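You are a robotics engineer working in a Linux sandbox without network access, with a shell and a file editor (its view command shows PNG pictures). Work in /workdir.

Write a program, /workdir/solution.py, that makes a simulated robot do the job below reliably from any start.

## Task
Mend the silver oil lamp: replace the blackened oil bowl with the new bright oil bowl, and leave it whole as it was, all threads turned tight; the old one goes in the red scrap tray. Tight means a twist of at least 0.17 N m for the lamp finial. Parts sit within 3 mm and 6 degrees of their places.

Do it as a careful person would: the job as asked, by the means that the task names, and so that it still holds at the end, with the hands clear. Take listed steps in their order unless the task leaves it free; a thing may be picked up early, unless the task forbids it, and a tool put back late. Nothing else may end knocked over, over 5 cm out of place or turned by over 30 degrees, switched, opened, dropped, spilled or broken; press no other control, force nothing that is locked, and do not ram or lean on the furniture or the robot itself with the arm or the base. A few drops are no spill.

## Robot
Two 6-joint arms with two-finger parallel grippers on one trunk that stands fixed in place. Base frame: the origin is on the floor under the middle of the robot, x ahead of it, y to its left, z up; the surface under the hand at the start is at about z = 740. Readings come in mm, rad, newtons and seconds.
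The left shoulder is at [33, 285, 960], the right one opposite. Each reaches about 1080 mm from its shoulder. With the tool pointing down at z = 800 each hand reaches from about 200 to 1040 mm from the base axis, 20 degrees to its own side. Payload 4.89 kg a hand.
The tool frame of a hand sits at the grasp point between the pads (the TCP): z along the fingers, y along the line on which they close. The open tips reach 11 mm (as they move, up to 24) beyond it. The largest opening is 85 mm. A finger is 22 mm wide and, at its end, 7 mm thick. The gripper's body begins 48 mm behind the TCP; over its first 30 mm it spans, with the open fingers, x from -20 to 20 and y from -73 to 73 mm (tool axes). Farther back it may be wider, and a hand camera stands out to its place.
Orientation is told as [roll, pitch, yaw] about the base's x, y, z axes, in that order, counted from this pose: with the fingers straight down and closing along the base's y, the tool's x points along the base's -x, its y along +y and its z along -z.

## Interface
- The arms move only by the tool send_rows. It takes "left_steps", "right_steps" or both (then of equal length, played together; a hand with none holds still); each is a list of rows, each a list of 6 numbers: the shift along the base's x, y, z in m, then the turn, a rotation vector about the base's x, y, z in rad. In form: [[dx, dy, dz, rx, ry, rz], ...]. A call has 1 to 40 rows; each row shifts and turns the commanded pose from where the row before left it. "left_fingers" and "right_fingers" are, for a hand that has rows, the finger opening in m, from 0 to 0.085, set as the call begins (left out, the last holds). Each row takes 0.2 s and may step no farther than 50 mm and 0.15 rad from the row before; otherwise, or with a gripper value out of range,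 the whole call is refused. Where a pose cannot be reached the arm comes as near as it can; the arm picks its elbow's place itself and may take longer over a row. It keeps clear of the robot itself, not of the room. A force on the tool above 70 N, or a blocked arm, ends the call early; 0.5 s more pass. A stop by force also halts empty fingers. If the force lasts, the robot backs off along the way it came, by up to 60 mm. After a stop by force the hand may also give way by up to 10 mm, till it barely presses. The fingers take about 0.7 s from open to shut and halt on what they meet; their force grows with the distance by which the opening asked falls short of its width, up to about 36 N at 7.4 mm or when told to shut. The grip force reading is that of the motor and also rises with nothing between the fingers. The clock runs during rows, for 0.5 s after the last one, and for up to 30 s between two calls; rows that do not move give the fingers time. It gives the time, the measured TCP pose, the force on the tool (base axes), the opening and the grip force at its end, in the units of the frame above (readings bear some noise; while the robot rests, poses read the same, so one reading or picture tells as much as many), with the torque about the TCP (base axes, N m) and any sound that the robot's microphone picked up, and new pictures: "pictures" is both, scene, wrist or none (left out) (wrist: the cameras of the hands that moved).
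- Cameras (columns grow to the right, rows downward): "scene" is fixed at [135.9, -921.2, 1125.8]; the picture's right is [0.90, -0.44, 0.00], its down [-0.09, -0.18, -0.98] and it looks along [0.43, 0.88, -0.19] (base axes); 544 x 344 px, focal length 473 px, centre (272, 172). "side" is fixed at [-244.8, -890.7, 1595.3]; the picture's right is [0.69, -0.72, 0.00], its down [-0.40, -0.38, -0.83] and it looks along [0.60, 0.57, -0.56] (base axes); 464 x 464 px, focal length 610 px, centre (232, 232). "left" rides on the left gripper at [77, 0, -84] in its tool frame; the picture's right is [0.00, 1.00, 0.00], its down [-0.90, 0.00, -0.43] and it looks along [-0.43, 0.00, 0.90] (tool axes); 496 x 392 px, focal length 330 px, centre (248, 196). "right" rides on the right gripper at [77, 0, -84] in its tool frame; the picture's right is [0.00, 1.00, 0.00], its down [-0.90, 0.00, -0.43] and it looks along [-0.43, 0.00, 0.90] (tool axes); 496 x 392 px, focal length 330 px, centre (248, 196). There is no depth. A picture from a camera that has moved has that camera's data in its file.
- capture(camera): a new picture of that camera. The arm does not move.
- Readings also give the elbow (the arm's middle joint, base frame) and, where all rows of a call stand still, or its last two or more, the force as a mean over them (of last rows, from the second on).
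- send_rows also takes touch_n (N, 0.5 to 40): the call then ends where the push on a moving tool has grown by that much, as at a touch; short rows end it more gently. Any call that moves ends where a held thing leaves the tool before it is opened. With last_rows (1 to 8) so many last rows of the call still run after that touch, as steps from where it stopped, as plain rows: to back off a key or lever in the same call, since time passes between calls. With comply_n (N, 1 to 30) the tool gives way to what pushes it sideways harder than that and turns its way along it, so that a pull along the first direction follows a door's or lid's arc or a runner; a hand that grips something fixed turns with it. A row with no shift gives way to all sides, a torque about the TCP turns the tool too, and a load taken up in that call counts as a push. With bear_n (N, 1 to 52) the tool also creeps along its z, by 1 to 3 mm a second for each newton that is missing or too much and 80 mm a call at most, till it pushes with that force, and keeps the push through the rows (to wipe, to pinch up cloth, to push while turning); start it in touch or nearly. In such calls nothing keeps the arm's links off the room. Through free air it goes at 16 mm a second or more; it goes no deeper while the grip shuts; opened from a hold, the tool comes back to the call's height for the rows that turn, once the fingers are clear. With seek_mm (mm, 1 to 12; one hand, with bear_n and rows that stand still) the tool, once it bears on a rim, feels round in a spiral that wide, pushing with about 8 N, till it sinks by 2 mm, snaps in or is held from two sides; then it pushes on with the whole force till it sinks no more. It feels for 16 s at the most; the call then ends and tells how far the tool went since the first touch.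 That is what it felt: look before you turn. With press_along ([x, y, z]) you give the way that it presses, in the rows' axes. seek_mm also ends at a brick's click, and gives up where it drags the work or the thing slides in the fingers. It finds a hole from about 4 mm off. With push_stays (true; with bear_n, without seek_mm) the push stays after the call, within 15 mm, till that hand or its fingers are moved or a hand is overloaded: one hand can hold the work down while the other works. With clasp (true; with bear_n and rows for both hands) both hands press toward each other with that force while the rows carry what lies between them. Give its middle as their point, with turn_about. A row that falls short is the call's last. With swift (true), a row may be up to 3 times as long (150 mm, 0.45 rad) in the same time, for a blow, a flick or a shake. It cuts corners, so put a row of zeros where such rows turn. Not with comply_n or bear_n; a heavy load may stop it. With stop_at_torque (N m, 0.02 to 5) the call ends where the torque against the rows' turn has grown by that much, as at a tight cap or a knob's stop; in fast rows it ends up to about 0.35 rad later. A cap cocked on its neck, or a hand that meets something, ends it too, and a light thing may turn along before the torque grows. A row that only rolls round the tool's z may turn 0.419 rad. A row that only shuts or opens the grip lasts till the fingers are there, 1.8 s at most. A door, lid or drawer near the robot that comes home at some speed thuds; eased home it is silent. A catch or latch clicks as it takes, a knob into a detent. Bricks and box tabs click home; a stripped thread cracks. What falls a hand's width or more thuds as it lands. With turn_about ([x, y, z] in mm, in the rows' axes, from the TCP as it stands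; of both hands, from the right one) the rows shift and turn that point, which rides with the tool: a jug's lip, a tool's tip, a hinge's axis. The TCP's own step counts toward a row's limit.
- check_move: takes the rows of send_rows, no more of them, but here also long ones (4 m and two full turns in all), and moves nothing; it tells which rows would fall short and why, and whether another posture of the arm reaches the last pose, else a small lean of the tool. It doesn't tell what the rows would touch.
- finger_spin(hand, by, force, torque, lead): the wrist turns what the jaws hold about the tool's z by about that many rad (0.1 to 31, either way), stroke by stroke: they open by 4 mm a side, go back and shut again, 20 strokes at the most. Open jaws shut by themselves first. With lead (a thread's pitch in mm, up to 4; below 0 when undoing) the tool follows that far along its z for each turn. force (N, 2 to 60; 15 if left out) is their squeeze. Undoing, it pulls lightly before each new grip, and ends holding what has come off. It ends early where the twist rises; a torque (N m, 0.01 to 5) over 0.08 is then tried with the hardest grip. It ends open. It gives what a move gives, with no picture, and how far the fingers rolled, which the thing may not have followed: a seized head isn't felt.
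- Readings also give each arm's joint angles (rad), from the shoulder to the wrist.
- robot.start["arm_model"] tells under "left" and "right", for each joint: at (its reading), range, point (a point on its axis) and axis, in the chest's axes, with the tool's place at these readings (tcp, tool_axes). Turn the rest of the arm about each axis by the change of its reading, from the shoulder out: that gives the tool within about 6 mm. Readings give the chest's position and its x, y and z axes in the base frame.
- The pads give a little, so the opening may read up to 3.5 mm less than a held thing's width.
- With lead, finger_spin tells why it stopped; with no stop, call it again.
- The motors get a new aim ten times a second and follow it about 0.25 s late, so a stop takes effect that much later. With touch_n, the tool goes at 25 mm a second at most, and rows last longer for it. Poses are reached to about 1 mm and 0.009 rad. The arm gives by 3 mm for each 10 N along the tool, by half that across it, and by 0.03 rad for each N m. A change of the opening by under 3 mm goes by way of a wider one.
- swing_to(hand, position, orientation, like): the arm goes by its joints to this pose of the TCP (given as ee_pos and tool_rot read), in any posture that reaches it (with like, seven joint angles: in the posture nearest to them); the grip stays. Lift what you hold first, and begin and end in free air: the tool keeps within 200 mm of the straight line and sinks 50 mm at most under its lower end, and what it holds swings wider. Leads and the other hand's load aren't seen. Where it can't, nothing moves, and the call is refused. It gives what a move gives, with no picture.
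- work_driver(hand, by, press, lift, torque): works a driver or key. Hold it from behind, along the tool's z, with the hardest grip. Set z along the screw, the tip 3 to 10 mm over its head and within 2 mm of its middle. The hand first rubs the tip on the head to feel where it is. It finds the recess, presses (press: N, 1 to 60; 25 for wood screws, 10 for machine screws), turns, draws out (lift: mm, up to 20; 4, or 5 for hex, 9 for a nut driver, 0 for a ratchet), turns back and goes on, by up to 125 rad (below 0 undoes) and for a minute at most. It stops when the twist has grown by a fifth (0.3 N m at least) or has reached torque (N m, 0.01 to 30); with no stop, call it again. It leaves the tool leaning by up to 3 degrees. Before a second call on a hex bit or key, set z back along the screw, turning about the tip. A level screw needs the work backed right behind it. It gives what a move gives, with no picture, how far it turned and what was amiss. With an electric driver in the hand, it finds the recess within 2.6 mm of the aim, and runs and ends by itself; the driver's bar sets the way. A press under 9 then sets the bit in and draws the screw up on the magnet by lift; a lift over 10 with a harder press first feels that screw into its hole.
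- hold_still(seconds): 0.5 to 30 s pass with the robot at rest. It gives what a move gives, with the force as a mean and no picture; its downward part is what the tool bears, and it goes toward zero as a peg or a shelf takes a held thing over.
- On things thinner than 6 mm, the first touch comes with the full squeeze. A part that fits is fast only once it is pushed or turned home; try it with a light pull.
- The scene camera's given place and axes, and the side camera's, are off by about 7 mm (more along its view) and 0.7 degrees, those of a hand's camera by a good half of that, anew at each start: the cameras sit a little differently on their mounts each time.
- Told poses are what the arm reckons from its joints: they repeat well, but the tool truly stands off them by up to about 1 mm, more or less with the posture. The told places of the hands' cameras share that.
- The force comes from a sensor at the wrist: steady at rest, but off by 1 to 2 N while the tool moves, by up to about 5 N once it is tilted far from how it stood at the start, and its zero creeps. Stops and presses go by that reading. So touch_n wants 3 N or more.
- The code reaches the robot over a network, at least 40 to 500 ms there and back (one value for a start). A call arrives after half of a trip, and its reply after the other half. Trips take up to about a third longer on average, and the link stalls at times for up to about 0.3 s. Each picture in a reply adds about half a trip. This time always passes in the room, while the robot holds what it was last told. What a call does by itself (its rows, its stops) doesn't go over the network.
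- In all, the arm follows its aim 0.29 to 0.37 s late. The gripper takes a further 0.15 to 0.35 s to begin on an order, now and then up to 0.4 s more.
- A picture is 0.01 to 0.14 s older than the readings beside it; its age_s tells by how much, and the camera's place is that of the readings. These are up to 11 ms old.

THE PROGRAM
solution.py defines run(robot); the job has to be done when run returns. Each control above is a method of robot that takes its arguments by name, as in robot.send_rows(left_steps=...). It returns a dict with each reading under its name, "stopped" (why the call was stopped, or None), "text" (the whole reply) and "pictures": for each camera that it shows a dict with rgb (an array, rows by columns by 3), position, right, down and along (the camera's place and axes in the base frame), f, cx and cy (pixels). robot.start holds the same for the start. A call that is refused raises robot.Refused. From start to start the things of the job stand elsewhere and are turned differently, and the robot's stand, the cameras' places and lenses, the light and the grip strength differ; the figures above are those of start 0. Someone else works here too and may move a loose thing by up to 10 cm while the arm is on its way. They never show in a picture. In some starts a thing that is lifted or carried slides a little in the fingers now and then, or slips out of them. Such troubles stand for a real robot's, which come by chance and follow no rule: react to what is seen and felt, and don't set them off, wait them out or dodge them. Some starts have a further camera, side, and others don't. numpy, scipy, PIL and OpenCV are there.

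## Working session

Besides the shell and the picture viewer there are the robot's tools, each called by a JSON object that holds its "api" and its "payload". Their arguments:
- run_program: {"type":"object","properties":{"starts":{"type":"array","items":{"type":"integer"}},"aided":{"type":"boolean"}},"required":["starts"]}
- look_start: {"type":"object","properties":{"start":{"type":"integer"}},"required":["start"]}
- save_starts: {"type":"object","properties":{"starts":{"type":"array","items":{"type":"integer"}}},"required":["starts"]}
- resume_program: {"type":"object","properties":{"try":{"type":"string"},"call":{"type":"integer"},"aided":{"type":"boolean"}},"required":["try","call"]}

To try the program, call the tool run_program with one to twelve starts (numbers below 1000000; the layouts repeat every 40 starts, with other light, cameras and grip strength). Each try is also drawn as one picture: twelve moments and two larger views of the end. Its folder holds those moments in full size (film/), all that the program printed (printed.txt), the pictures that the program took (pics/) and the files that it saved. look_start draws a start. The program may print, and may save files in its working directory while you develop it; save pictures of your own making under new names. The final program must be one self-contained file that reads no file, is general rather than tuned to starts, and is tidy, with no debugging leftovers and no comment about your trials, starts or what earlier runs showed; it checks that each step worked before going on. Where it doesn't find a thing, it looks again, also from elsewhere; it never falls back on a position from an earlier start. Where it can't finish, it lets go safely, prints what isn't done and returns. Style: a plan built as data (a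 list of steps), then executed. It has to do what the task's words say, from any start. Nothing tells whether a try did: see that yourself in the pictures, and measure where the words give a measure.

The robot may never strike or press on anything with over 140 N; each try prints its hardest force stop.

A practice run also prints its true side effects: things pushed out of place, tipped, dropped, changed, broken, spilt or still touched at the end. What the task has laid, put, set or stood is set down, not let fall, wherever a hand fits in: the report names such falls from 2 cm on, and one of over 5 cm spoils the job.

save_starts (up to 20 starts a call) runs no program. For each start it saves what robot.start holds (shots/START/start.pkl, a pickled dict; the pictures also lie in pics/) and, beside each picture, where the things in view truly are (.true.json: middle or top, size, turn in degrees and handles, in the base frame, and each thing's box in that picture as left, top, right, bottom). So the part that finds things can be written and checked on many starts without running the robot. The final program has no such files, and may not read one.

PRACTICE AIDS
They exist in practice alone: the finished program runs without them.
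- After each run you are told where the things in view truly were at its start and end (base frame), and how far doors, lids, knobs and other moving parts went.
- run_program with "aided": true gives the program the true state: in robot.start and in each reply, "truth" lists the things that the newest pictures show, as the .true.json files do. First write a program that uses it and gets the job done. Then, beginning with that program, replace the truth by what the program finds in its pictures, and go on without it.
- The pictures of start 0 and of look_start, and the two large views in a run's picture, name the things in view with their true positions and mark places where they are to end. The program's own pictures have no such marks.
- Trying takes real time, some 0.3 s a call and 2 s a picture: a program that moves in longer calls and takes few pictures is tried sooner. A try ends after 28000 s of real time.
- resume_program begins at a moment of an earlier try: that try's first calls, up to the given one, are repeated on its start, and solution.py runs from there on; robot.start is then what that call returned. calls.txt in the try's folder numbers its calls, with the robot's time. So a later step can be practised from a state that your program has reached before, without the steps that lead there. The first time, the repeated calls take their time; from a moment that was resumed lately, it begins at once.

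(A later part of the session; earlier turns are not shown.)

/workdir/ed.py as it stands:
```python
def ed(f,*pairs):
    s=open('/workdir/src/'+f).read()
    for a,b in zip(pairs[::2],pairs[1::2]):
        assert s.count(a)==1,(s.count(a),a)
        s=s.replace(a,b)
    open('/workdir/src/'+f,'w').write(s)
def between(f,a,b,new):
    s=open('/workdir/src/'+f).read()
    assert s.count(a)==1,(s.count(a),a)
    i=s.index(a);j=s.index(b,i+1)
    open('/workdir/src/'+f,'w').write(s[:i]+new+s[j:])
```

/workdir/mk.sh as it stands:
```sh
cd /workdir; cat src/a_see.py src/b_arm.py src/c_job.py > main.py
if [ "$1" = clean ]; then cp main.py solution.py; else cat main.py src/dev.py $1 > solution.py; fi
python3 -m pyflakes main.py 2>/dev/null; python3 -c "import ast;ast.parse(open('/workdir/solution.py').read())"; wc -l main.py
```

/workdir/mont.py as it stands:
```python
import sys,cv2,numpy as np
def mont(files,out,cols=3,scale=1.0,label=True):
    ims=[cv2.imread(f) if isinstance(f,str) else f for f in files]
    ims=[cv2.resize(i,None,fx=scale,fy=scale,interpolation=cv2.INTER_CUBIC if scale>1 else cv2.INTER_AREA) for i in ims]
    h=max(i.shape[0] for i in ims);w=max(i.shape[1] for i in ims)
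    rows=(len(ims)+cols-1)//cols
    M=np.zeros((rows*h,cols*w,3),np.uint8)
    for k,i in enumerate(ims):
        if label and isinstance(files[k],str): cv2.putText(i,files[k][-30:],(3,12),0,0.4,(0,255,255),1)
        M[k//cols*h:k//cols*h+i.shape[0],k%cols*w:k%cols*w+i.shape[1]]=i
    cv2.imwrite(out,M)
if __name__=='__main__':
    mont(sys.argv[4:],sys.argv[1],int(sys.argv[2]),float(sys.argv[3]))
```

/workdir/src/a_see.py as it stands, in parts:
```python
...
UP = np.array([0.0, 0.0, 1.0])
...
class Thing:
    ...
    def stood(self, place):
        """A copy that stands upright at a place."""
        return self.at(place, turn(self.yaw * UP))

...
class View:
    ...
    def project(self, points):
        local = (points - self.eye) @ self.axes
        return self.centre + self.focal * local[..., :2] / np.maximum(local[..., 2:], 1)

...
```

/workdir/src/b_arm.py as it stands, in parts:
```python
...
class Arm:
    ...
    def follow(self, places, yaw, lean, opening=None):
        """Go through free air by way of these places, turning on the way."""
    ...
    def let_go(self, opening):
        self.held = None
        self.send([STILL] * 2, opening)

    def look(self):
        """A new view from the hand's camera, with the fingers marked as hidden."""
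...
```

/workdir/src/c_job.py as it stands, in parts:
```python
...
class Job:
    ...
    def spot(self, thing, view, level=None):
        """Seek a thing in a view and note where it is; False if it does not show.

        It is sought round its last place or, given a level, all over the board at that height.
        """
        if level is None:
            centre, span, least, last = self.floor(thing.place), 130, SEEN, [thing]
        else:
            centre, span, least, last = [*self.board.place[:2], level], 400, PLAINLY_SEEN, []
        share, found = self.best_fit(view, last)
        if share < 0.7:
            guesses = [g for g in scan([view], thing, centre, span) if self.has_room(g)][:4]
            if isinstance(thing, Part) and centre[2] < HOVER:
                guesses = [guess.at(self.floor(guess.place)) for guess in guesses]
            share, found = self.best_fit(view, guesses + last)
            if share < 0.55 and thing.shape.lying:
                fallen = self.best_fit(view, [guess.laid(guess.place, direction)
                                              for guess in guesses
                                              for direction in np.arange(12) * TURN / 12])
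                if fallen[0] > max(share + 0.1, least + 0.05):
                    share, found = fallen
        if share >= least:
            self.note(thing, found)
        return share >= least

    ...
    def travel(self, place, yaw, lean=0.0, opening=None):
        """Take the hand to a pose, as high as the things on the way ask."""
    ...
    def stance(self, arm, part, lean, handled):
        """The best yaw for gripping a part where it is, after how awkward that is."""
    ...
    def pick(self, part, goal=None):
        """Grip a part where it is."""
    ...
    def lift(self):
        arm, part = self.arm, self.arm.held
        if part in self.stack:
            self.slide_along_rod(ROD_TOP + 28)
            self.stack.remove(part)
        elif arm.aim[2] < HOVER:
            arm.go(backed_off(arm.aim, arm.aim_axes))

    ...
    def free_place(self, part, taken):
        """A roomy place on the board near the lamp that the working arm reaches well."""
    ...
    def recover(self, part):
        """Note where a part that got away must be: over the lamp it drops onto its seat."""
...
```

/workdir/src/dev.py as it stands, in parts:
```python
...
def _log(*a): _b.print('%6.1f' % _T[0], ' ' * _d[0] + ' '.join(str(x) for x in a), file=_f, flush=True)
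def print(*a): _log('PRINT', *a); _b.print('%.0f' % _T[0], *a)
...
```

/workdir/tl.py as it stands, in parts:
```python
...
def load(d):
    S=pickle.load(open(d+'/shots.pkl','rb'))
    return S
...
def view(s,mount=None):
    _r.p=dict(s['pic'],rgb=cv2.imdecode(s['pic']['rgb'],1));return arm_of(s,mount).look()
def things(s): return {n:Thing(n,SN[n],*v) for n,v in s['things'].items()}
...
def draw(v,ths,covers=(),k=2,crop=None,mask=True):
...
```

```bash
cd /workdir && python3 - <<'EOF'
from ed import *
ed('c_job.py','if share < 0.55 and thing.shape.lying:','if share < (0.7 if last else least) and thing.shape.lying:')
EOF
cat > src/drop2.py <<'EOF'

_rng = np.random.default_rng(int(_tm.time() * 1000) % 100000)
def tip_over(job, name):
    part = getattr(job, name)
    if job.arm.held is not part: job.pick(part)
    arm = job.arm
    try:
        job.lift(); place = job.free_place(part, [])
        _, yaw = job.stance(arm, part.stood(place), -0.8, [part])
        job.travel(place + 120 * UP, yaw, -0.8)
        arm.follow([place + 50 * UP], yaw, -1.1)
        _log('DROP', name)
        arm.let_go(part.opening); arm.look()
    except Slipped: pass
    job.recover(part)
PLAN = PLAN[:3] + [('drop', tip_over, 'finial'), PLAN[3], ('drop', tip_over, 'collar'), PLAN[4], PLAN[7], PLAN[8]]
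EOF
sh mk.sh src/drop2.py
```

```text
1269 main.py
```

{"api": "run_program", "payload": {"starts": [21,23,24,26,27], "aided": true}}

```text
start 21: the program ran to its end; ended at 488 s after 219 calls; force stops 0; side effects: none; picture: runs/016_start21/film.png
truly, at the start (base frame, mm): lamp foot middle [810.0, 17.0, 846.0], turned -76.0 degrees; lamp stem middle [810.0, 17.0, 825.0], turned -76.0 degrees; bright oil bowl middle [916.0, 148.0, 769.0], turned -81.0 degrees; fluted lamp collar middle [810.0, 17.0, 914.0], turned -76.0 degrees; lamp finial middle [810.0, 17.0, 949.0], turned -76.0 degrees; blackened oil bowl middle [810.0, 17.0, 883.0], turned -76.0 degrees; scrap tray top [1001.0, -74.0, 756.0], turned -45.0 degrees
truly, at the end (base frame, mm): lamp foot middle [810.0, 17.0, 846.0], turned -75.0 degrees; lamp stem middle [810.0, 17.0, 825.0], turned -75.0 degrees; bright oil bowl middle [916.0, 148.0, 769.0], turned -81.0 degrees; fluted lamp collar middle [788.0, 175.0, 767.0], turned 116.0 degrees; lamp finial middle [690.0, 112.0, 773.0], turned -69.0 degrees; blackened oil bowl middle [810.0, 17.0, 883.0], turned -75.0 degrees; scrap tray top [1001.0, -74.0, 756.0], turned -45.0 degrees; wooden cloth tray middle [608.0, 672.0, 750.0], turned 45.0 degrees
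322 Setback: the collar is not between the fingers.
342 Setback: the collar has rolled on.
354 Setback: the collar has rolled on.
371 Setback: the collar has rolled on.
389 Setback: the collar is not between the fingers.
399 Setback: the collar has rolled on.
418 Setback: the collar is not between the fingers.
436 Setback: the collar has rolled on.
452 Setback: the collar is not between the fingers.
472 Setback: the collar has rolled on.
472 Stopped: the collar has rolled on.
472 Not done: stand the collar on the board; put the collar back on the rod; put the finial back on the rod.

start 23: the program ran to its end; ended at 442 s after 209 calls; force stops 0; side effects: none; picture: runs/016_start23/film.png
truly, at the start (base frame, mm): lamp foot middle [333.0, 10.0, 846.0], turned -59.0 degrees; lamp stem middle [333.0, 10.0, 825.0], turned -59.0 degrees; bright oil bowl middle [535.0, 1.0, 769.0], turned -93.0 degrees; fluted lamp collar middle [333.0, 10.0, 914.0], turned -59.0 degrees; lamp finial middle [333.0, 10.0, 949.0], turned -59.0 degrees; blackened oil bowl middle [333.0, 10.0, 883.0], turned -59.0 degrees; scrap tray top [405.0, -210.0, 756.0], turned -90.0 degrees; blue work t-shirt middle [599.0, 391.0, 790.0], its own corners (two of the hem, then the upper outer ends) [[556.0, 292.0, 746.0], [574.0, 324.0, 745.0], [639.0, 294.0, 774.0], [624.0, 294.0, 748.0]], the middle of its top edge [620.0, 450.0, 822.0], 13% lying open; red scrap tray middle [405.0, -210.0, 764.0], turned -90.0 degrees; washing basket middle [685.0, 394.0, 770.0], turned -90.0 degrees; folded blue t-shirt middle [646.0, -536.0, 769.0], turned -89.0 degrees
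truly, at the end (base frame, mm): lamp foot middle [333.0, 11.0, 846.0], turned -59.0 degrees; lamp stem middle [333.0, 11.0, 825.0], turned -59.0 degrees; bright oil bowl middle [535.0, 1.0, 769.0], turned -93.0 degrees; fluted lamp collar middle [401.0, 127.0, 767.0], turned -67.0 degrees; lamp finial middle [314.0, 164.0, 773.0], turned -80.0 degrees; blackened oil bowl middle [333.0, 11.0, 883.0], turned -59.0 degrees; scrap tray top [405.0, -210.0, 756.0], turned -90.0 degrees; folded blue t-shirt middle [646.0, -536.0, 769.0], turned -89.0 degrees
270 Setback: the collar has rolled on.
282 Setback: the collar has rolled on.
291 Setback: the collar has rolled on.
352 Setback: the collar does not show from close by.
360 Setback: the collar is not as it was last seen.
370 Setback: the collar is not as it was last seen.
382 Setback: the collar has rolled on.
393 Setback: the collar has rolled on.
413 Setback: the collar has rolled on.
427 Setback: the collar has rolled on.
427 Stopped: the collar has rolled on.
427 Not done: stand the collar on the board; put the collar back on the rod; put the finial back on the rod.

start 24: the program ran to its end; ended at 493 s after 266 calls; force stops 0; side effects: none; picture: runs/016_start24/film.png
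truly, at the start (base frame, mm): lamp foot middle [341.0, -34.0, 846.0], turned -112.0 degrees; lamp stem middle [341.0, -34.0, 825.0], turned -112.0 degrees; bright oil bowl middle [394.0, 132.0, 769.0], turned -89.0 degrees; fluted lamp collar middle [341.0, -34.0, 914.0], turned -112.0 degrees; lamp finial middle [341.0, -34.0, 949.0], turned -112.0 degrees; blackened oil bowl middle [341.0, -34.0, 883.0], turned -112.0 degrees; scrap tray top [405.0, -210.0, 756.0], turned -90.0 degrees; blue work t-shirt middle [599.0, 390.0, 790.0], its own corners (two of the hem, then the upper outer ends) [[556.0, 291.0, 746.0], [575.0, 324.0, 745.0], [639.0, 294.0, 774.0], [624.0, 294.0, 748.0]], the middle of its top edge [620.0, 449.0, 822.0], 13% lying open; red scrap tray middle [405.0, -210.0, 764.0], turned -90.0 degrees; lamp leaflet middle [748.0, 29.0, 873.0], turned -100.0 degrees
truly, at the end (base frame, mm): lamp foot middle [341.0, -34.0, 846.0], turned -112.0 degrees; lamp stem middle [341.0, -33.0, 825.0], turned -112.0 degrees; bright oil bowl middle [394.0, 132.0, 769.0], turned -89.0 degrees; fluted lamp collar middle [544.0, 79.0, 767.0], turned 20.0 degrees; lamp finial middle [493.0, -35.0, 773.0], turned 8.0 degrees; blackened oil bowl middle [341.0, -33.0, 883.0], turned -112.0 degrees; scrap tray top [405.0, -210.0, 756.0], turned -90.0 degrees; folded blue t-shirt middle [645.0, -536.0, 769.0], turned -90.0 degrees
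258 Setback: the collar has rolled on.
279 Setback: the collar has rolled on.
290 Setback: the collar has rolled on.
326 Setback: the collar has rolled on.
337 Setback: the collar has rolled on.
423 Setback: the collar has rolled on.
434 Setback: the collar has rolled on.
487 Stopped: the collar is nowhere to be seen.
487 Not done: stand the collar on the board; put the collar back on the rod; put the finial back on the rod.

start 26: the program ran to its end; ended at 447 s after 256 calls; force stops 0; side effects: none; picture: runs/016_start26/film.png
truly, at the start (base frame, mm): lamp foot middle [470.0, -57.0, 846.0], turned -77.0 degrees; lamp stem middle [470.0, -57.0, 825.0], turned -77.0 degrees; bright oil bowl middle [495.0, 148.0, 769.0], turned -112.0 degrees; fluted lamp collar middle [470.0, -57.0, 914.0], turned -77.0 degrees; lamp finial middle [470.0, -57.0, 949.0], turned -77.0 degrees; blackened oil bowl middle [470.0, -57.0, 883.0], turned -77.0 degrees; scrap tray top [405.0, -210.0, 756.0], turned -90.0 degrees; lamp leaflet middle [716.0, 17.0, 873.0], turned -85.0 degrees; red scrap tray middle [405.0, -210.0, 764.0], turned -90.0 degrees; blue work t-shirt middle [599.0, 390.0, 790.0], its own corners (two of the hem, then the upper outer ends) [[556.0, 291.0, 746.0], [575.0, 324.0, 745.0], [639.0, 294.0, 774.0], [624.0, 294.0, 748.0]], the middle of its top edge [620.0, 449.0, 822.0], 13% lying open; blue work board middle [415.0, -50.0, 746.0], turned -90.0 degrees
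truly, at the end (base frame, mm): lamp foot middle [470.0, -57.0, 846.0], turned -77.0 degrees; lamp stem middle [470.0, -57.0, 825.0], turned -77.0 degrees; bright oil bowl middle [495.0, 148.0, 769.0], turned -112.0 degrees; fluted lamp collar middle [331.0, 105.0, 767.0], turned -72.0 degrees; lamp finial middle [329.0, -4.0, 773.0], turned 86.0 degrees; blackened oil bowl middle [470.0, -57.0, 883.0], turned -77.0 degrees; scrap tray top [405.0, -210.0, 756.0], turned -90.0 degrees; folded blue t-shirt middle [645.0, -536.0, 769.0], turned -90.0 degrees
158 Setback: the finial is not as it was last seen.
280 Setback: the collar has rolled on.
287 Setback: the collar has rolled on.
295 Setback: the collar has rolled on.
316 Setback: the collar has rolled on.
323 Setback: the collar has rolled on.
344 Setback: the collar has rolled on.
351 Setback: the collar has rolled on.
406 Setback: the collar does not show from close by.
414 Setback: the collar has rolled on.
434 Setback: the collar has rolled on.
434 Stopped: the collar has rolled on.
434 Not done: stand the collar on the board; put the collar back on the rod; put the finial back on the rod.

start 27: the program ran to its end; ended at 640 s after 259 calls; force stops 0; side effects: none; picture: runs/016_start27/film.png
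truly, at the start (base frame, mm): lamp foot middle [536.0, -115.0, 846.0], turned -87.0 degrees; lamp stem middle [536.0, -115.0, 825.0], turned -87.0 degrees; bright oil bowl middle [476.0, 21.0, 769.0], turned 38.0 degrees; fluted lamp collar middle [536.0, -115.0, 914.0], turned -87.0 degrees; lamp finial middle [536.0, -115.0, 949.0], turned -87.0 degrees; blackened oil bowl middle [536.0, -115.0, 883.0], turned -87.0 degrees; scrap tray top [505.0, -260.0, 756.0], turned -90.0 degrees; red scrap tray middle [505.0, -260.0, 764.0], turned -90.0 degrees
truly, at the end (base frame, mm): lamp foot middle [537.0, -115.0, 846.0], turned -87.0 degrees; lamp stem middle [537.0, -115.0, 825.0], turned -87.0 degrees; bright oil bowl middle [476.0, 21.0, 769.0], turned 38.0 degrees; fluted lamp collar middle [581.0, 135.0, 767.0], turned -138.0 degrees; lamp finial middle [616.0, 11.0, 773.0], turned 137.0 degrees; blackened oil bowl middle [537.0, -115.0, 883.0], turned -87.0 degrees; scrap tray top [505.0, -260.0, 756.0], turned -90.0 degrees
321 Setback: the collar is not between the fingers.
342 Setback: the collar is not between the fingers.
395 Setback: the collar lies on its side.
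423 Setback: the collar has rolled on.
454 Setback: the collar has rolled on.
485 Setback: the collar has rolled on.
494 Setback: the collar has rolled on.
558 Setback: the collar does not show from close by.
575 Setback: the collar is not between the fingers.
622 Setback: the collar lies on its side.
622 Stopped: the collar lies on its side.
622 Not done: stand the collar on the board; put the collar back on the rod; put the finial back on the rod.
```

```bash
cd /workdir && for s in 21 23 24 26 27; do grep -E "PIC" runs/016_start$s/log.txt | grep -o "fin [^;]*;" | awk '{print $4}' | uniq | tr '\n' ' '; echo; done; python3 - <<'EOF'
from tl import *
rows=[]
for st in (21,23,24,26,27):
    S=load(f'runs/016_start{st}');ims=[]
    for i,s in enumerate(S[:-1]):
        t=[t for t in s['truth'] if t['name']=='fluted lamp collar']
        if not t or t[0].get('tilt',0)<60: continue
        c=np.array(t[0]['centre']);v=view(s);p=v.project(c)
        if not(30<p[0]<470 and 30<p[1]<360) or np.linalg.norm(c-v.eye)>260: continue
        if not ims: print(t[0])
        ims.append(cv2.resize(draw(v,[things(S[i+1])['collar']],k=3,crop=(c,9000/np.linalg.norm(c-v.eye)),mask=False),(240,240)))
    ims=(ims+[ims[0]*0]*6)[:6];rows.append(np.hstack(ims))
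cv2.imwrite('v/col.png',np.vstack(rows))
EOF
```

```text
t0; t101; t100; t20; t0; 
t0; t101; t20; t0; 
t0; t101; t100; t20; t0; 
t0; t101; t21; t0; 
t0; t101; t21; t0; 
{'name': 'fluted lamp collar', 'centre': [788.0, 175.0, 767.0], 'size': [30.0, 32.0, 28.0], 'yaw': 116.0, 'tilt': 70, 'foot_top_z': [742.0, 793.0]}
{'name': 'fluted lamp collar', 'centre': [401.0, 127.0, 767.0], 'size': [30.0, 32.0, 28.0], 'yaw': -67.0, 'tilt': 70, 'foot_top_z': [748.0, 787.0]}
{'name': 'fluted lamp collar', 'centre': [544.0, 79.0, 767.0], 'size': [30.0, 32.0, 28.0], 'yaw': 20.0, 'tilt': 70, 'foot_top_z': [744.0, 791.0]}
{'name': 'fluted lamp collar', 'centre': [331.0, 105.0, 767.0], 'size': [30.0, 32.0, 28.0], 'yaw': -72.0, 'tilt': 70, 'foot_top_z': [744.0, 791.0]}
{'name': 'fluted lamp collar', 'centre': [582.0, 139.0, 767.0], 'size': [30.0, 32.0, 28.0], 'yaw': -140.0, 'tilt': 70, 'foot_top_z': [744.0, 791.0]}
```

View /workdir/v/col.png

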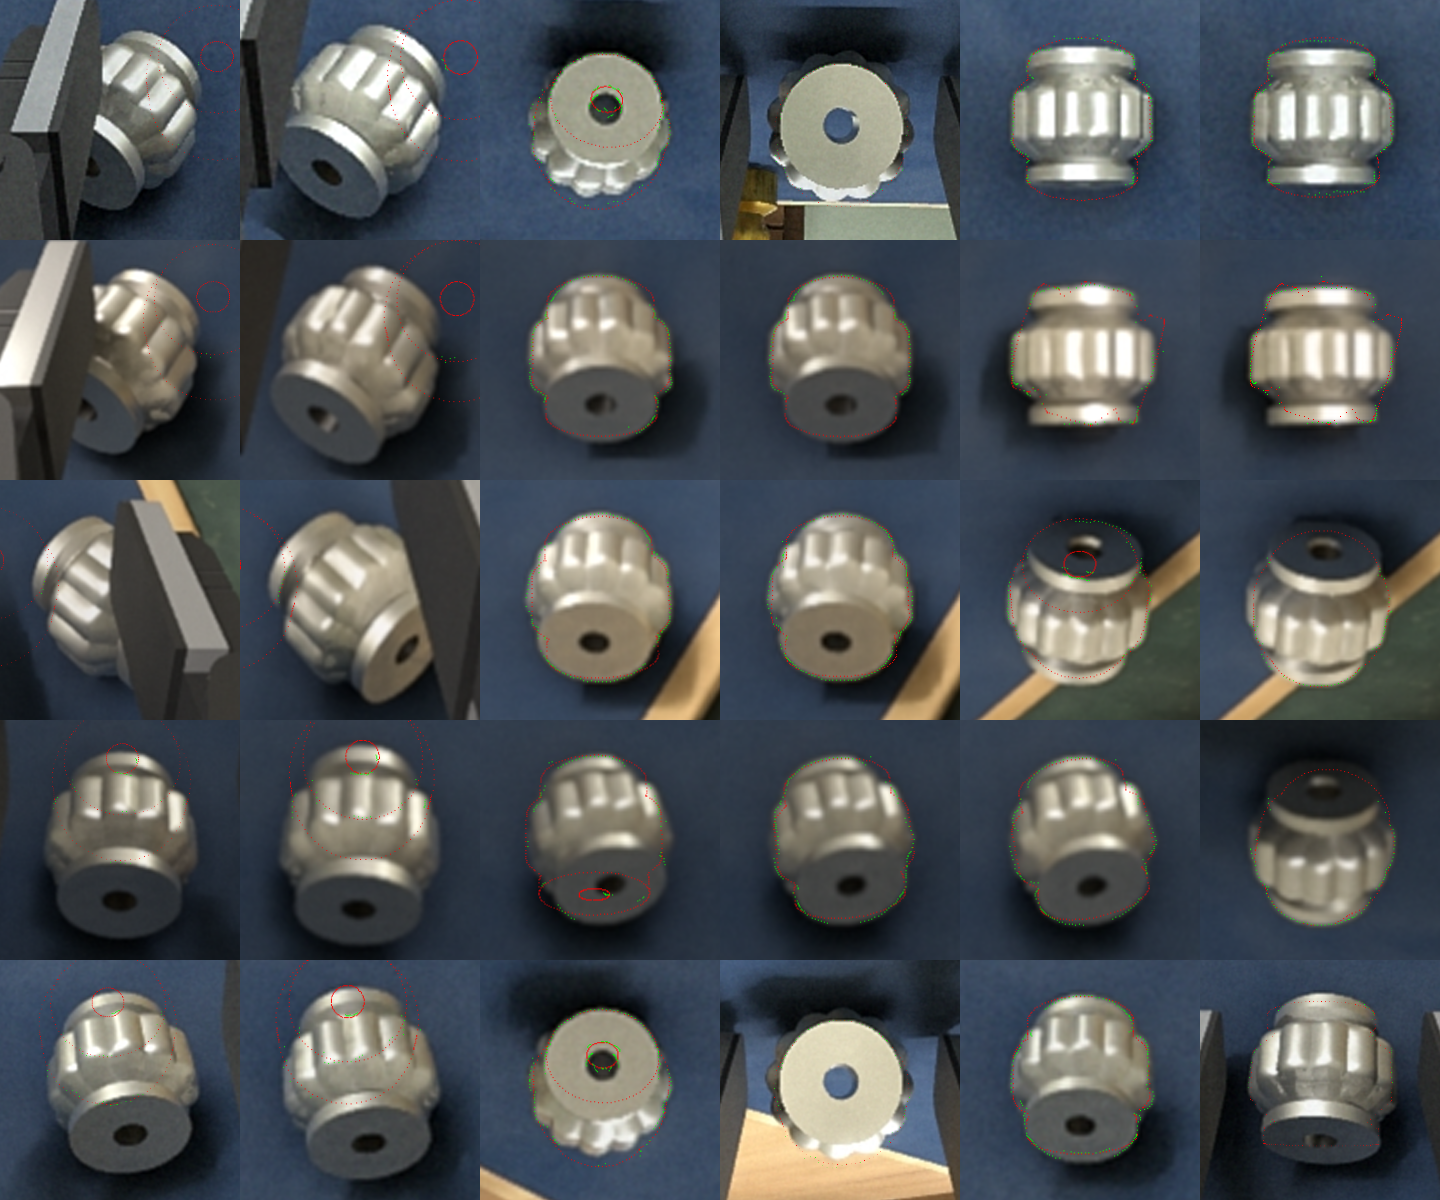

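```bash
cd /workdir && sh mk.sh clean && wc -l solution.py src/*.py && cat src/a_see.py
```

```text
1269 main.py
  1269 solution.py
   336 src/a_see.py
   203 src/b_arm.py
   730 src/c_job.py
    65 src/dev.py
    15 src/drop1.py
    16 src/drop2.py
  2634 total
"""Mend the silver oil lamp: swap its blackened oil bowl for the bright one.

Lengths are in mm, angles in rad, forces in N; places are in the base frame.
The place of a thing is the middle of its underside.
"""
import copy
import itertools
from dataclasses import dataclass, field

import cv2
import numpy as np
from scipy import ndimage
from scipy.spatial.transform import Rotation

# ---------------------------------------------------------------- the things

BOARD_Z = 752.0                      # top of the work board
BOARD_HALF = np.array([152.0, 312.0])  # its blue face: across, along
UP = np.array([0.0, 0.0, 1.0])
TURN = 2 * np.pi


def turn(vector):
    """The rotation matrix of a rotation vector."""
    return cv2.Rodrigues(np.asarray(vector, float))[0]


def wrap(angle, period=TURN):
    return (angle + period / 2) % period - period / 2


def bearing(vector):
    return np.arctan2(vector[1], vector[0])


def apart(a, b):
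    """The distance between two places as seen from above."""
    return np.linalg.norm(np.asarray(a)[..., :2] - np.asarray(b)[..., :2], axis=-1)


def ramp(value, zero, one):
    return np.clip((value - zero) / (one - zero), 0, 1)


class Shape:
    """A solid round an upright axis, as a net of short edges.

    profile: (height, radius) pairs; section: the factor on the radius by
    bearing; folds: how often the section repeats in a turn (0: it is round);
    face: the radii of the circles that bound its bright top face, below 0 for
    a hole; lying: its tilt when it lies on its side.
    """

    def __init__(self, colour, profile, top, section=np.ones_like, folds=0, face=(), lying=None):
        self.colour, self.top, self.section = colour, top, section
        self.folds, self.lying = folds, lying
        self.heights, self.radii = np.array(profile, float).T
        self.waist = self.heights[self.radii == self.radii.max()].max()
        angles = np.linspace(0, TURN, 180 if self.radii.max() > 20 else 90, endpoint=False)
        ring = np.column_stack([np.cos(angles), np.sin(angles), 0 * angles])
        plan = ring * section(angles)[:, None]
        self.plan = self.radii.max() * plan[:, :2]
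        self.radius = np.linalg.norm(self.plan, axis=1).max()
        self.hull = np.vstack([r * plan + z * UP for z, r in profile])

        levels = np.union1d(self.heights, np.arange(*self.heights[[0, -1]], self.radius / 14))
        net = np.array([np.interp(z, self.heights, self.radii) * plan + z * UP for z in levels])
        around, upward = np.roll(net, -1, 1) - np.roll(net, 1, 1), np.diff(net, axis=0)
        walls, lid = np.cross(around[1:], upward), np.broadcast_to(UP, net[:1].shape)
        # Each edge: its middle, its direction, the normals of the faces on its left and right.
        edges = [(net, around, np.vstack([walls, lid]), np.vstack([-lid, walls])),
                 (net[1:] - upward / 2, upward, walls, np.roll(walls, -1, 1))]
        edges += [(abs(r) * ring + top * UP, r * np.cross(UP, ring), lid, -lid) for r in face]
        self.points, self.tangents, self.left, self.right = (
            np.vstack([group.reshape(-1, 3) for group in column]) for column in zip(*edges))
        self.on_face = np.arange(len(self.points))[::-1] < len(face) * len(angles)

    def outline(self, eye):
        """The edges that bound the shape for an eye in its own axes, and their directions."""
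        rays = eye - self.points
        left, right = (self.left * rays).sum(1), (self.right * rays).sum(1)
        which = np.flatnonzero(np.where(self.on_face, left > 0, left * right < 0))
        rays = rays[which] / np.linalg.norm(rays[which], axis=1)[:, None]
        x, y, z = (self.points[which, None] + np.arange(-40, 40, 1.5)[:, None] * rays[:, None]).T
        solid = np.interp(z, self.heights, self.radii, 0, 0) * self.section(np.arctan2(y, x))
        which = which[(np.hypot(x, y) > solid - 0.1).all(0) | self.on_face[which]]
        return which, self.tangents[which] * np.sign(left[which, None])


def five_spouts(angle):
    return 1 + 0.159 * np.exp(-(wrap(angle, TURN / 5) / 0.164) ** 2)


def oblong(length):
    return lambda angle: 1 / np.maximum(abs(np.cos(angle)), abs(np.sin(angle)) / length)


BOARD = Shape('navy', [(0, BOARD_HALF[0])], 0, oblong(BOARD_HALF[1] / BOARD_HALF[0]), folds=2)
TRAY = Shape('red', [(0, 69), (25, 70)], 25, oblong(1), folds=4)
FOOT = Shape('silver', [(5, 51.9)], 32)
OLD_BOWL = Shape('black', [(14, 42.2)], 34, five_spouts, folds=5)
NEW_BOWL = Shape('silver', [(14, 42.2)], 34, five_spouts, folds=5, face=[-3.4])
COLLAR = Shape('silver', [(0, 12.2), (3, 12.2), (4.5, 10), (9, 15.3), (19, 15.3), (23.5, 10),
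                          (25, 12.2), (28, 12.2)], 28, face=[-3.4, 12.2], lying=1.57)
FINIAL = Shape('gold', [(0, 11.8), (0.8, 12.4), (13, 12.4), (16, 7.5), (18.5, 7.6), (23, 9.7),
                        (25, 9.8), (27, 9.1), (33, 5.2), (36, 3.5), (42, 1)], 42, lying=1.76)


@dataclass(eq=False)
class Thing:
    name: str
    shape: Shape
    place: np.ndarray = None
    axes: np.ndarray = field(default_factory=lambda: np.eye(3))

    @property
    def yaw(self):
        return bearing(self.axes[:, 1]) - np.pi / 2

    def at(self, place, axes=None):
        """A copy in another pose."""
        other = copy.copy(self)
        other.place, other.axes = place, self.axes if axes is None else axes
        return other

    @property
    def lies(self):
        return self.axes[2, 2] < 0.6

    @property
    def middle(self):
        """The point of its axis that a small part is best held by."""
        return self.place + 15 * self.axes[:, 2]

    @property
    def hull(self):
        return self.place + self.shape.hull @ self.axes.T

    @property
    def lowest(self):
        return min(self.place[2], self.hull[:, 2].min())

    def local(self, places):
        return (places - self.place) @ self.axes

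    def points(self, which):
        return self.place + self.shape.points[which] @ self.axes.T

    def stood(self, place):
        """A copy that stands upright at a place."""
        return self.at(place, turn(self.yaw * UP))

    def laid(self, place, direction):
        """A copy that lies on its side over a place, its top toward a bearing."""
        other = self.at(place, turn(direction * UP) @ turn([0, self.shape.lying, 0]))
        return other.at(2 * place - [*other.middle[:2], other.lowest])


# -------------------------------------------------------------------- seeing

def colour_layers(rgb):
    """How well each pixel fits each colour, with the blue board as the reference."""
    soft = cv2.GaussianBlur(rgb, (0, 0), 0.8) + 2
    r, g, b = cv2.split(soft)
    board = (b > 1.17 * g) & (b > 1.35 * r) & (b > 35) & (b < 150)
    if board.sum() > 500:
        r, g, b = cv2.split(soft * np.float32([45, 62, 95]) / np.median(soft[board], axis=0))
    warm, yellow = r / g, g / b
    return {
        'navy': ramp(yellow, 0.78, 0.72) * ramp(warm, 0.95, 0.87) * ramp(g, 130, 105),
        'silver': ramp(r, 58, 80) * ramp(warm, 0.79, 0.85) * ramp(warm, 1.16, 1.09)
        * ramp(yellow, 1.2, 1.12),
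        'black': ramp(g, 95, 75) * ramp(warm, 0.84, 0.93) * ramp(warm, 1.4, 1.25)
        * ramp(yellow, 0.77, 0.86),
        'gold': ramp(yellow / np.maximum(warm, 1), 1.1, 1.25) * ramp(warm, 1.75, 1.55),
        'red': ramp(warm, 1.35, 1.5) * ramp(yellow, 1.35, 1.2),
    }


def camera_pose(picture):
    axes = np.column_stack([picture[name] for name in ('right', 'down', 'along')])
    return np.array(picture['position'], float), axes


class View:
    """A picture with its camera. mount: the camera's error in place and turn, in its axes."""

    def __init__(self, picture, pose=None, mount=np.zeros(6)):
        self.rgb = np.asarray(picture['rgb'], np.float32)
        self.layers = colour_layers(self.rgb)
        self.hidden = np.zeros(self.rgb.shape[:2], np.float32)
        self.focal, self.centre = picture['f'], np.array([picture['cx'], picture['cy']]) - 0.5
        self.told_eye, self.told_axes = pose or camera_pose(picture)
        self.set_mount(mount)

    def set_mount(self, mount):
        self.eye = self.told_eye + self.told_axes @ mount[:3]
        self.axes = self.told_axes @ turn(mount[3:])

    def project(self, points):
        local = (points - self.eye) @ self.axes
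        return self.centre + self.focal * local[..., :2] / np.maximum(local[..., 2:], 1)

    def cover(self, mask, points):
        """Mark in the mask what lies behind the hull of these points."""
        hull = cv2.convexHull(self.project(points).clip(-4000, 4000).astype(np.int32))
        cv2.fillConvexPoly(mask, hull, 1)
        cv2.polylines(mask, [hull], True, 1, 7)


def sample(image, pixels, outside=0):
    return cv2.remap(image, np.float32(pixels), None, cv2.INTER_LINEAR,
                     borderMode=cv2.BORDER_CONSTANT, borderValue=outside)


def level_grid(centre, z, span, cell):
    steps = np.arange(-span, span + cell, cell)
    x, y = np.meshgrid(centre[0] + steps, centre[1] + steps)
    return np.dstack([x, y, np.full_like(x, z)])


def scan(views, thing, centre, span, most=12):
    """The likeliest upright poses of a thing at the height of centre, by colour and size."""
    shape = thing.shape
    cell = np.clip(shape.radius / 16, 2, 8)
    grid = level_grid(centre, centre[2] + shape.waist, span, cell)
    own, against = np.zeros((2, *grid.shape[:2]), np.float32)
    for view in views:
        pixels, shown = view.project(grid), 1 - view.hidden
        other = 0.3 * (1 - view.layers['navy']) if shape is BOARD else view.layers['navy']
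        own = np.maximum(own, sample(view.layers[shape.colour] * shown, pixels))
        against = np.maximum(against, sample(other * shown, pixels))
    half = int(shape.radius / cell) + 8
    yaws = np.arange(0, TURN / shape.folds, 0.1) if shape.folds else [thing.yaw]
    scores = []
    for yaw in yaws:
        inside = np.zeros((2 * half + 1,) * 2, np.float32)
        corners = shape.plan @ turn(yaw * UP)[:2, :2].T / cell + half
        cv2.fillPoly(inside, [np.round(corners).astype(np.int32)], 1)
        band = np.float32(abs(ndimage.distance_transform_edt(1 - inside) - 3) <= 2)
        scores.append(cv2.filter2D(own - against * (1 - own), -1, inside / inside.sum())
                      - cv2.filter2D(own, -1, band / band.sum()))
    best, best_yaw = np.max(scores, 0), np.argmax(scores, 0)
    found = []
    while len(found) < most and best.max() > 0.1:
        peak = np.unravel_index(best.argmax(), best.shape)
        found.append(thing.at(grid[peak] - shape.waist * UP, turn(yaws[best_yaw[peak]] * UP)))
        best[apart(grid, grid[peak]) < shape.radius] = 0
    return found


def match_edges(view, thing, covers, reach):
    """Seek the thing's edge up to reach mm across its expected outline.

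    Gives the points that found one, the edges' pixels and normals, and how
    many points should be in sight.
    """
    hidden = view.hidden.copy()
    for other in covers:
        view.cover(hidden, other.hull)
    which, tangents = thing.shape.outline(thing.local(view.eye))
    shown = sample(hidden, view.project(thing.points(which))[None], 1)[0] == 0
    if shown.sum() < 8:
        return which[:0], np.zeros((0, 2)), np.zeros((0, 2)), 0
    which, tangents = which[shown], tangents[shown] @ thing.axes.T
    pixels = view.project(thing.points(which))
    along = view.project(thing.points(which) + 0.01 * tangents) - pixels
    normals = along[:, ::-1] * [-1, 1] / (np.linalg.norm(along, axis=1)[:, None] + 1e-12)
    limit = max(2.0, reach * view.focal / np.linalg.norm(thing.place - view.eye))
    steps = np.arange(-limit - 3, limit + 3.1, 0.125)
    lines = pixels[:, None] + steps[:, None] * normals[:, None]
    rgb = sample(view.rgb, lines)
    slope = np.linalg.norm(ndimage.gaussian_filter1d(rgb, 6, 1, order=1), axis=2)
    # An outline ends the thing's colour; a circle of its top face ends the brightness.
    inside = np.where(thing.shape.on_face[which, None], 1.5 * np.log(rgb.mean(2) + 10),
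                      sample(view.layers[thing.shape.colour], lines))
    inside = ndimage.uniform_filter1d(inside, 16, 1)
    ends_here = np.roll(inside, 20, 1) - np.roll(inside, -20, 1)
    peaks = (slope >= np.roll(slope, 1, 1)) & (slope > np.roll(slope, -1, 1)) & (abs(steps) < limit)
    merit = peaks * (ends_here > 0.25) * ends_here * np.sqrt(slope) * (sample(hidden, lines, 1) == 0)
    good = merit.max(1) > 0
    edges = lines[np.arange(len(lines)), merit.argmax(1)]
    return which[good], edges[good], normals[good], len(which)


# How far off a pose may be, in shift and turn.
STANDING = np.array([30, 30, 0, 0, 0, 0.5])
SLID = np.array([0, 0, 10, 0, 0, 0.1])
SWUNG = np.array([6, 1, 6, 0, 0.3, 0.1])
MOUNT_SPREAD = np.array([3, 3, 6, 0.008, 0.008, 0.008])


def fit(views, things, covers=(), spread=STANDING, frame=np.eye(3), mount=None,
        reaches=(6, 3, 1.5, 1)):
    """Move the things (listed from the lowest up) till their outlines fit the views.

    Given a mount, the views' camera mount is fitted along. Gives the fitted
    things, the share of each outline that was found, and the mount.
    """
    spreads = [spread * [1, 1, 1, 1, 1, t.shape.folds > 0 or t.lies] for t in things]
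    spreads = np.array(spreads + [MOUNT_SPREAD * (mount is not None)])
    free = spreads > 0

    def posed(state):
        change = np.zeros(spreads.shape)
        change[free] = state * spreads[free]
        if mount is not None:
            for view in views:
                view.set_mount(change[-1])
        return [t.at(t.place + frame @ c[:3], turn(frame @ c[3:]) @ t.axes)
                for t, c in zip(things, change)], change[-1]

    def misses(state):
        now = posed(state)[0]
        return np.concatenate([((view.project(now[i].points(which)) - edges) * normals).sum(1)
                               for i, view, which, edges, normals, _ in matches])

    state = np.zeros(free.sum())
    if mount is not None:
        state[-6:] = mount / MOUNT_SPREAD
    unit = np.eye(len(state))
    for reach in reaches:
        now = posed(state)[0]
        matches = [(i, view, *match_edges(view, thing, [*now[i + 1:], *covers], reach))
                   for i, thing in enumerate(now) for view in views]
        for _ in range(4):
            miss = misses(state)
            slopes = np.column_stack([misses(state + 1e-4 * u) - miss for u in unit]) / 1e-4
            weighted = slopes.T / (1 + (miss / (0.4 * reach)) ** 2)
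            state -= np.linalg.solve(weighted @ slopes + unit, weighted @ miss + state)
    owner = np.concatenate([np.full(len(m[2]), m[0]) for m in matches])
    close = abs(misses(state)) < 1.0
    shares = [close[owner == i].sum() / max(40, sum(m[5] for m in matches if m[0] == i))
              for i in range(len(things))]
    fitted, mount = posed(state)
    return fitted, shares, mount
```

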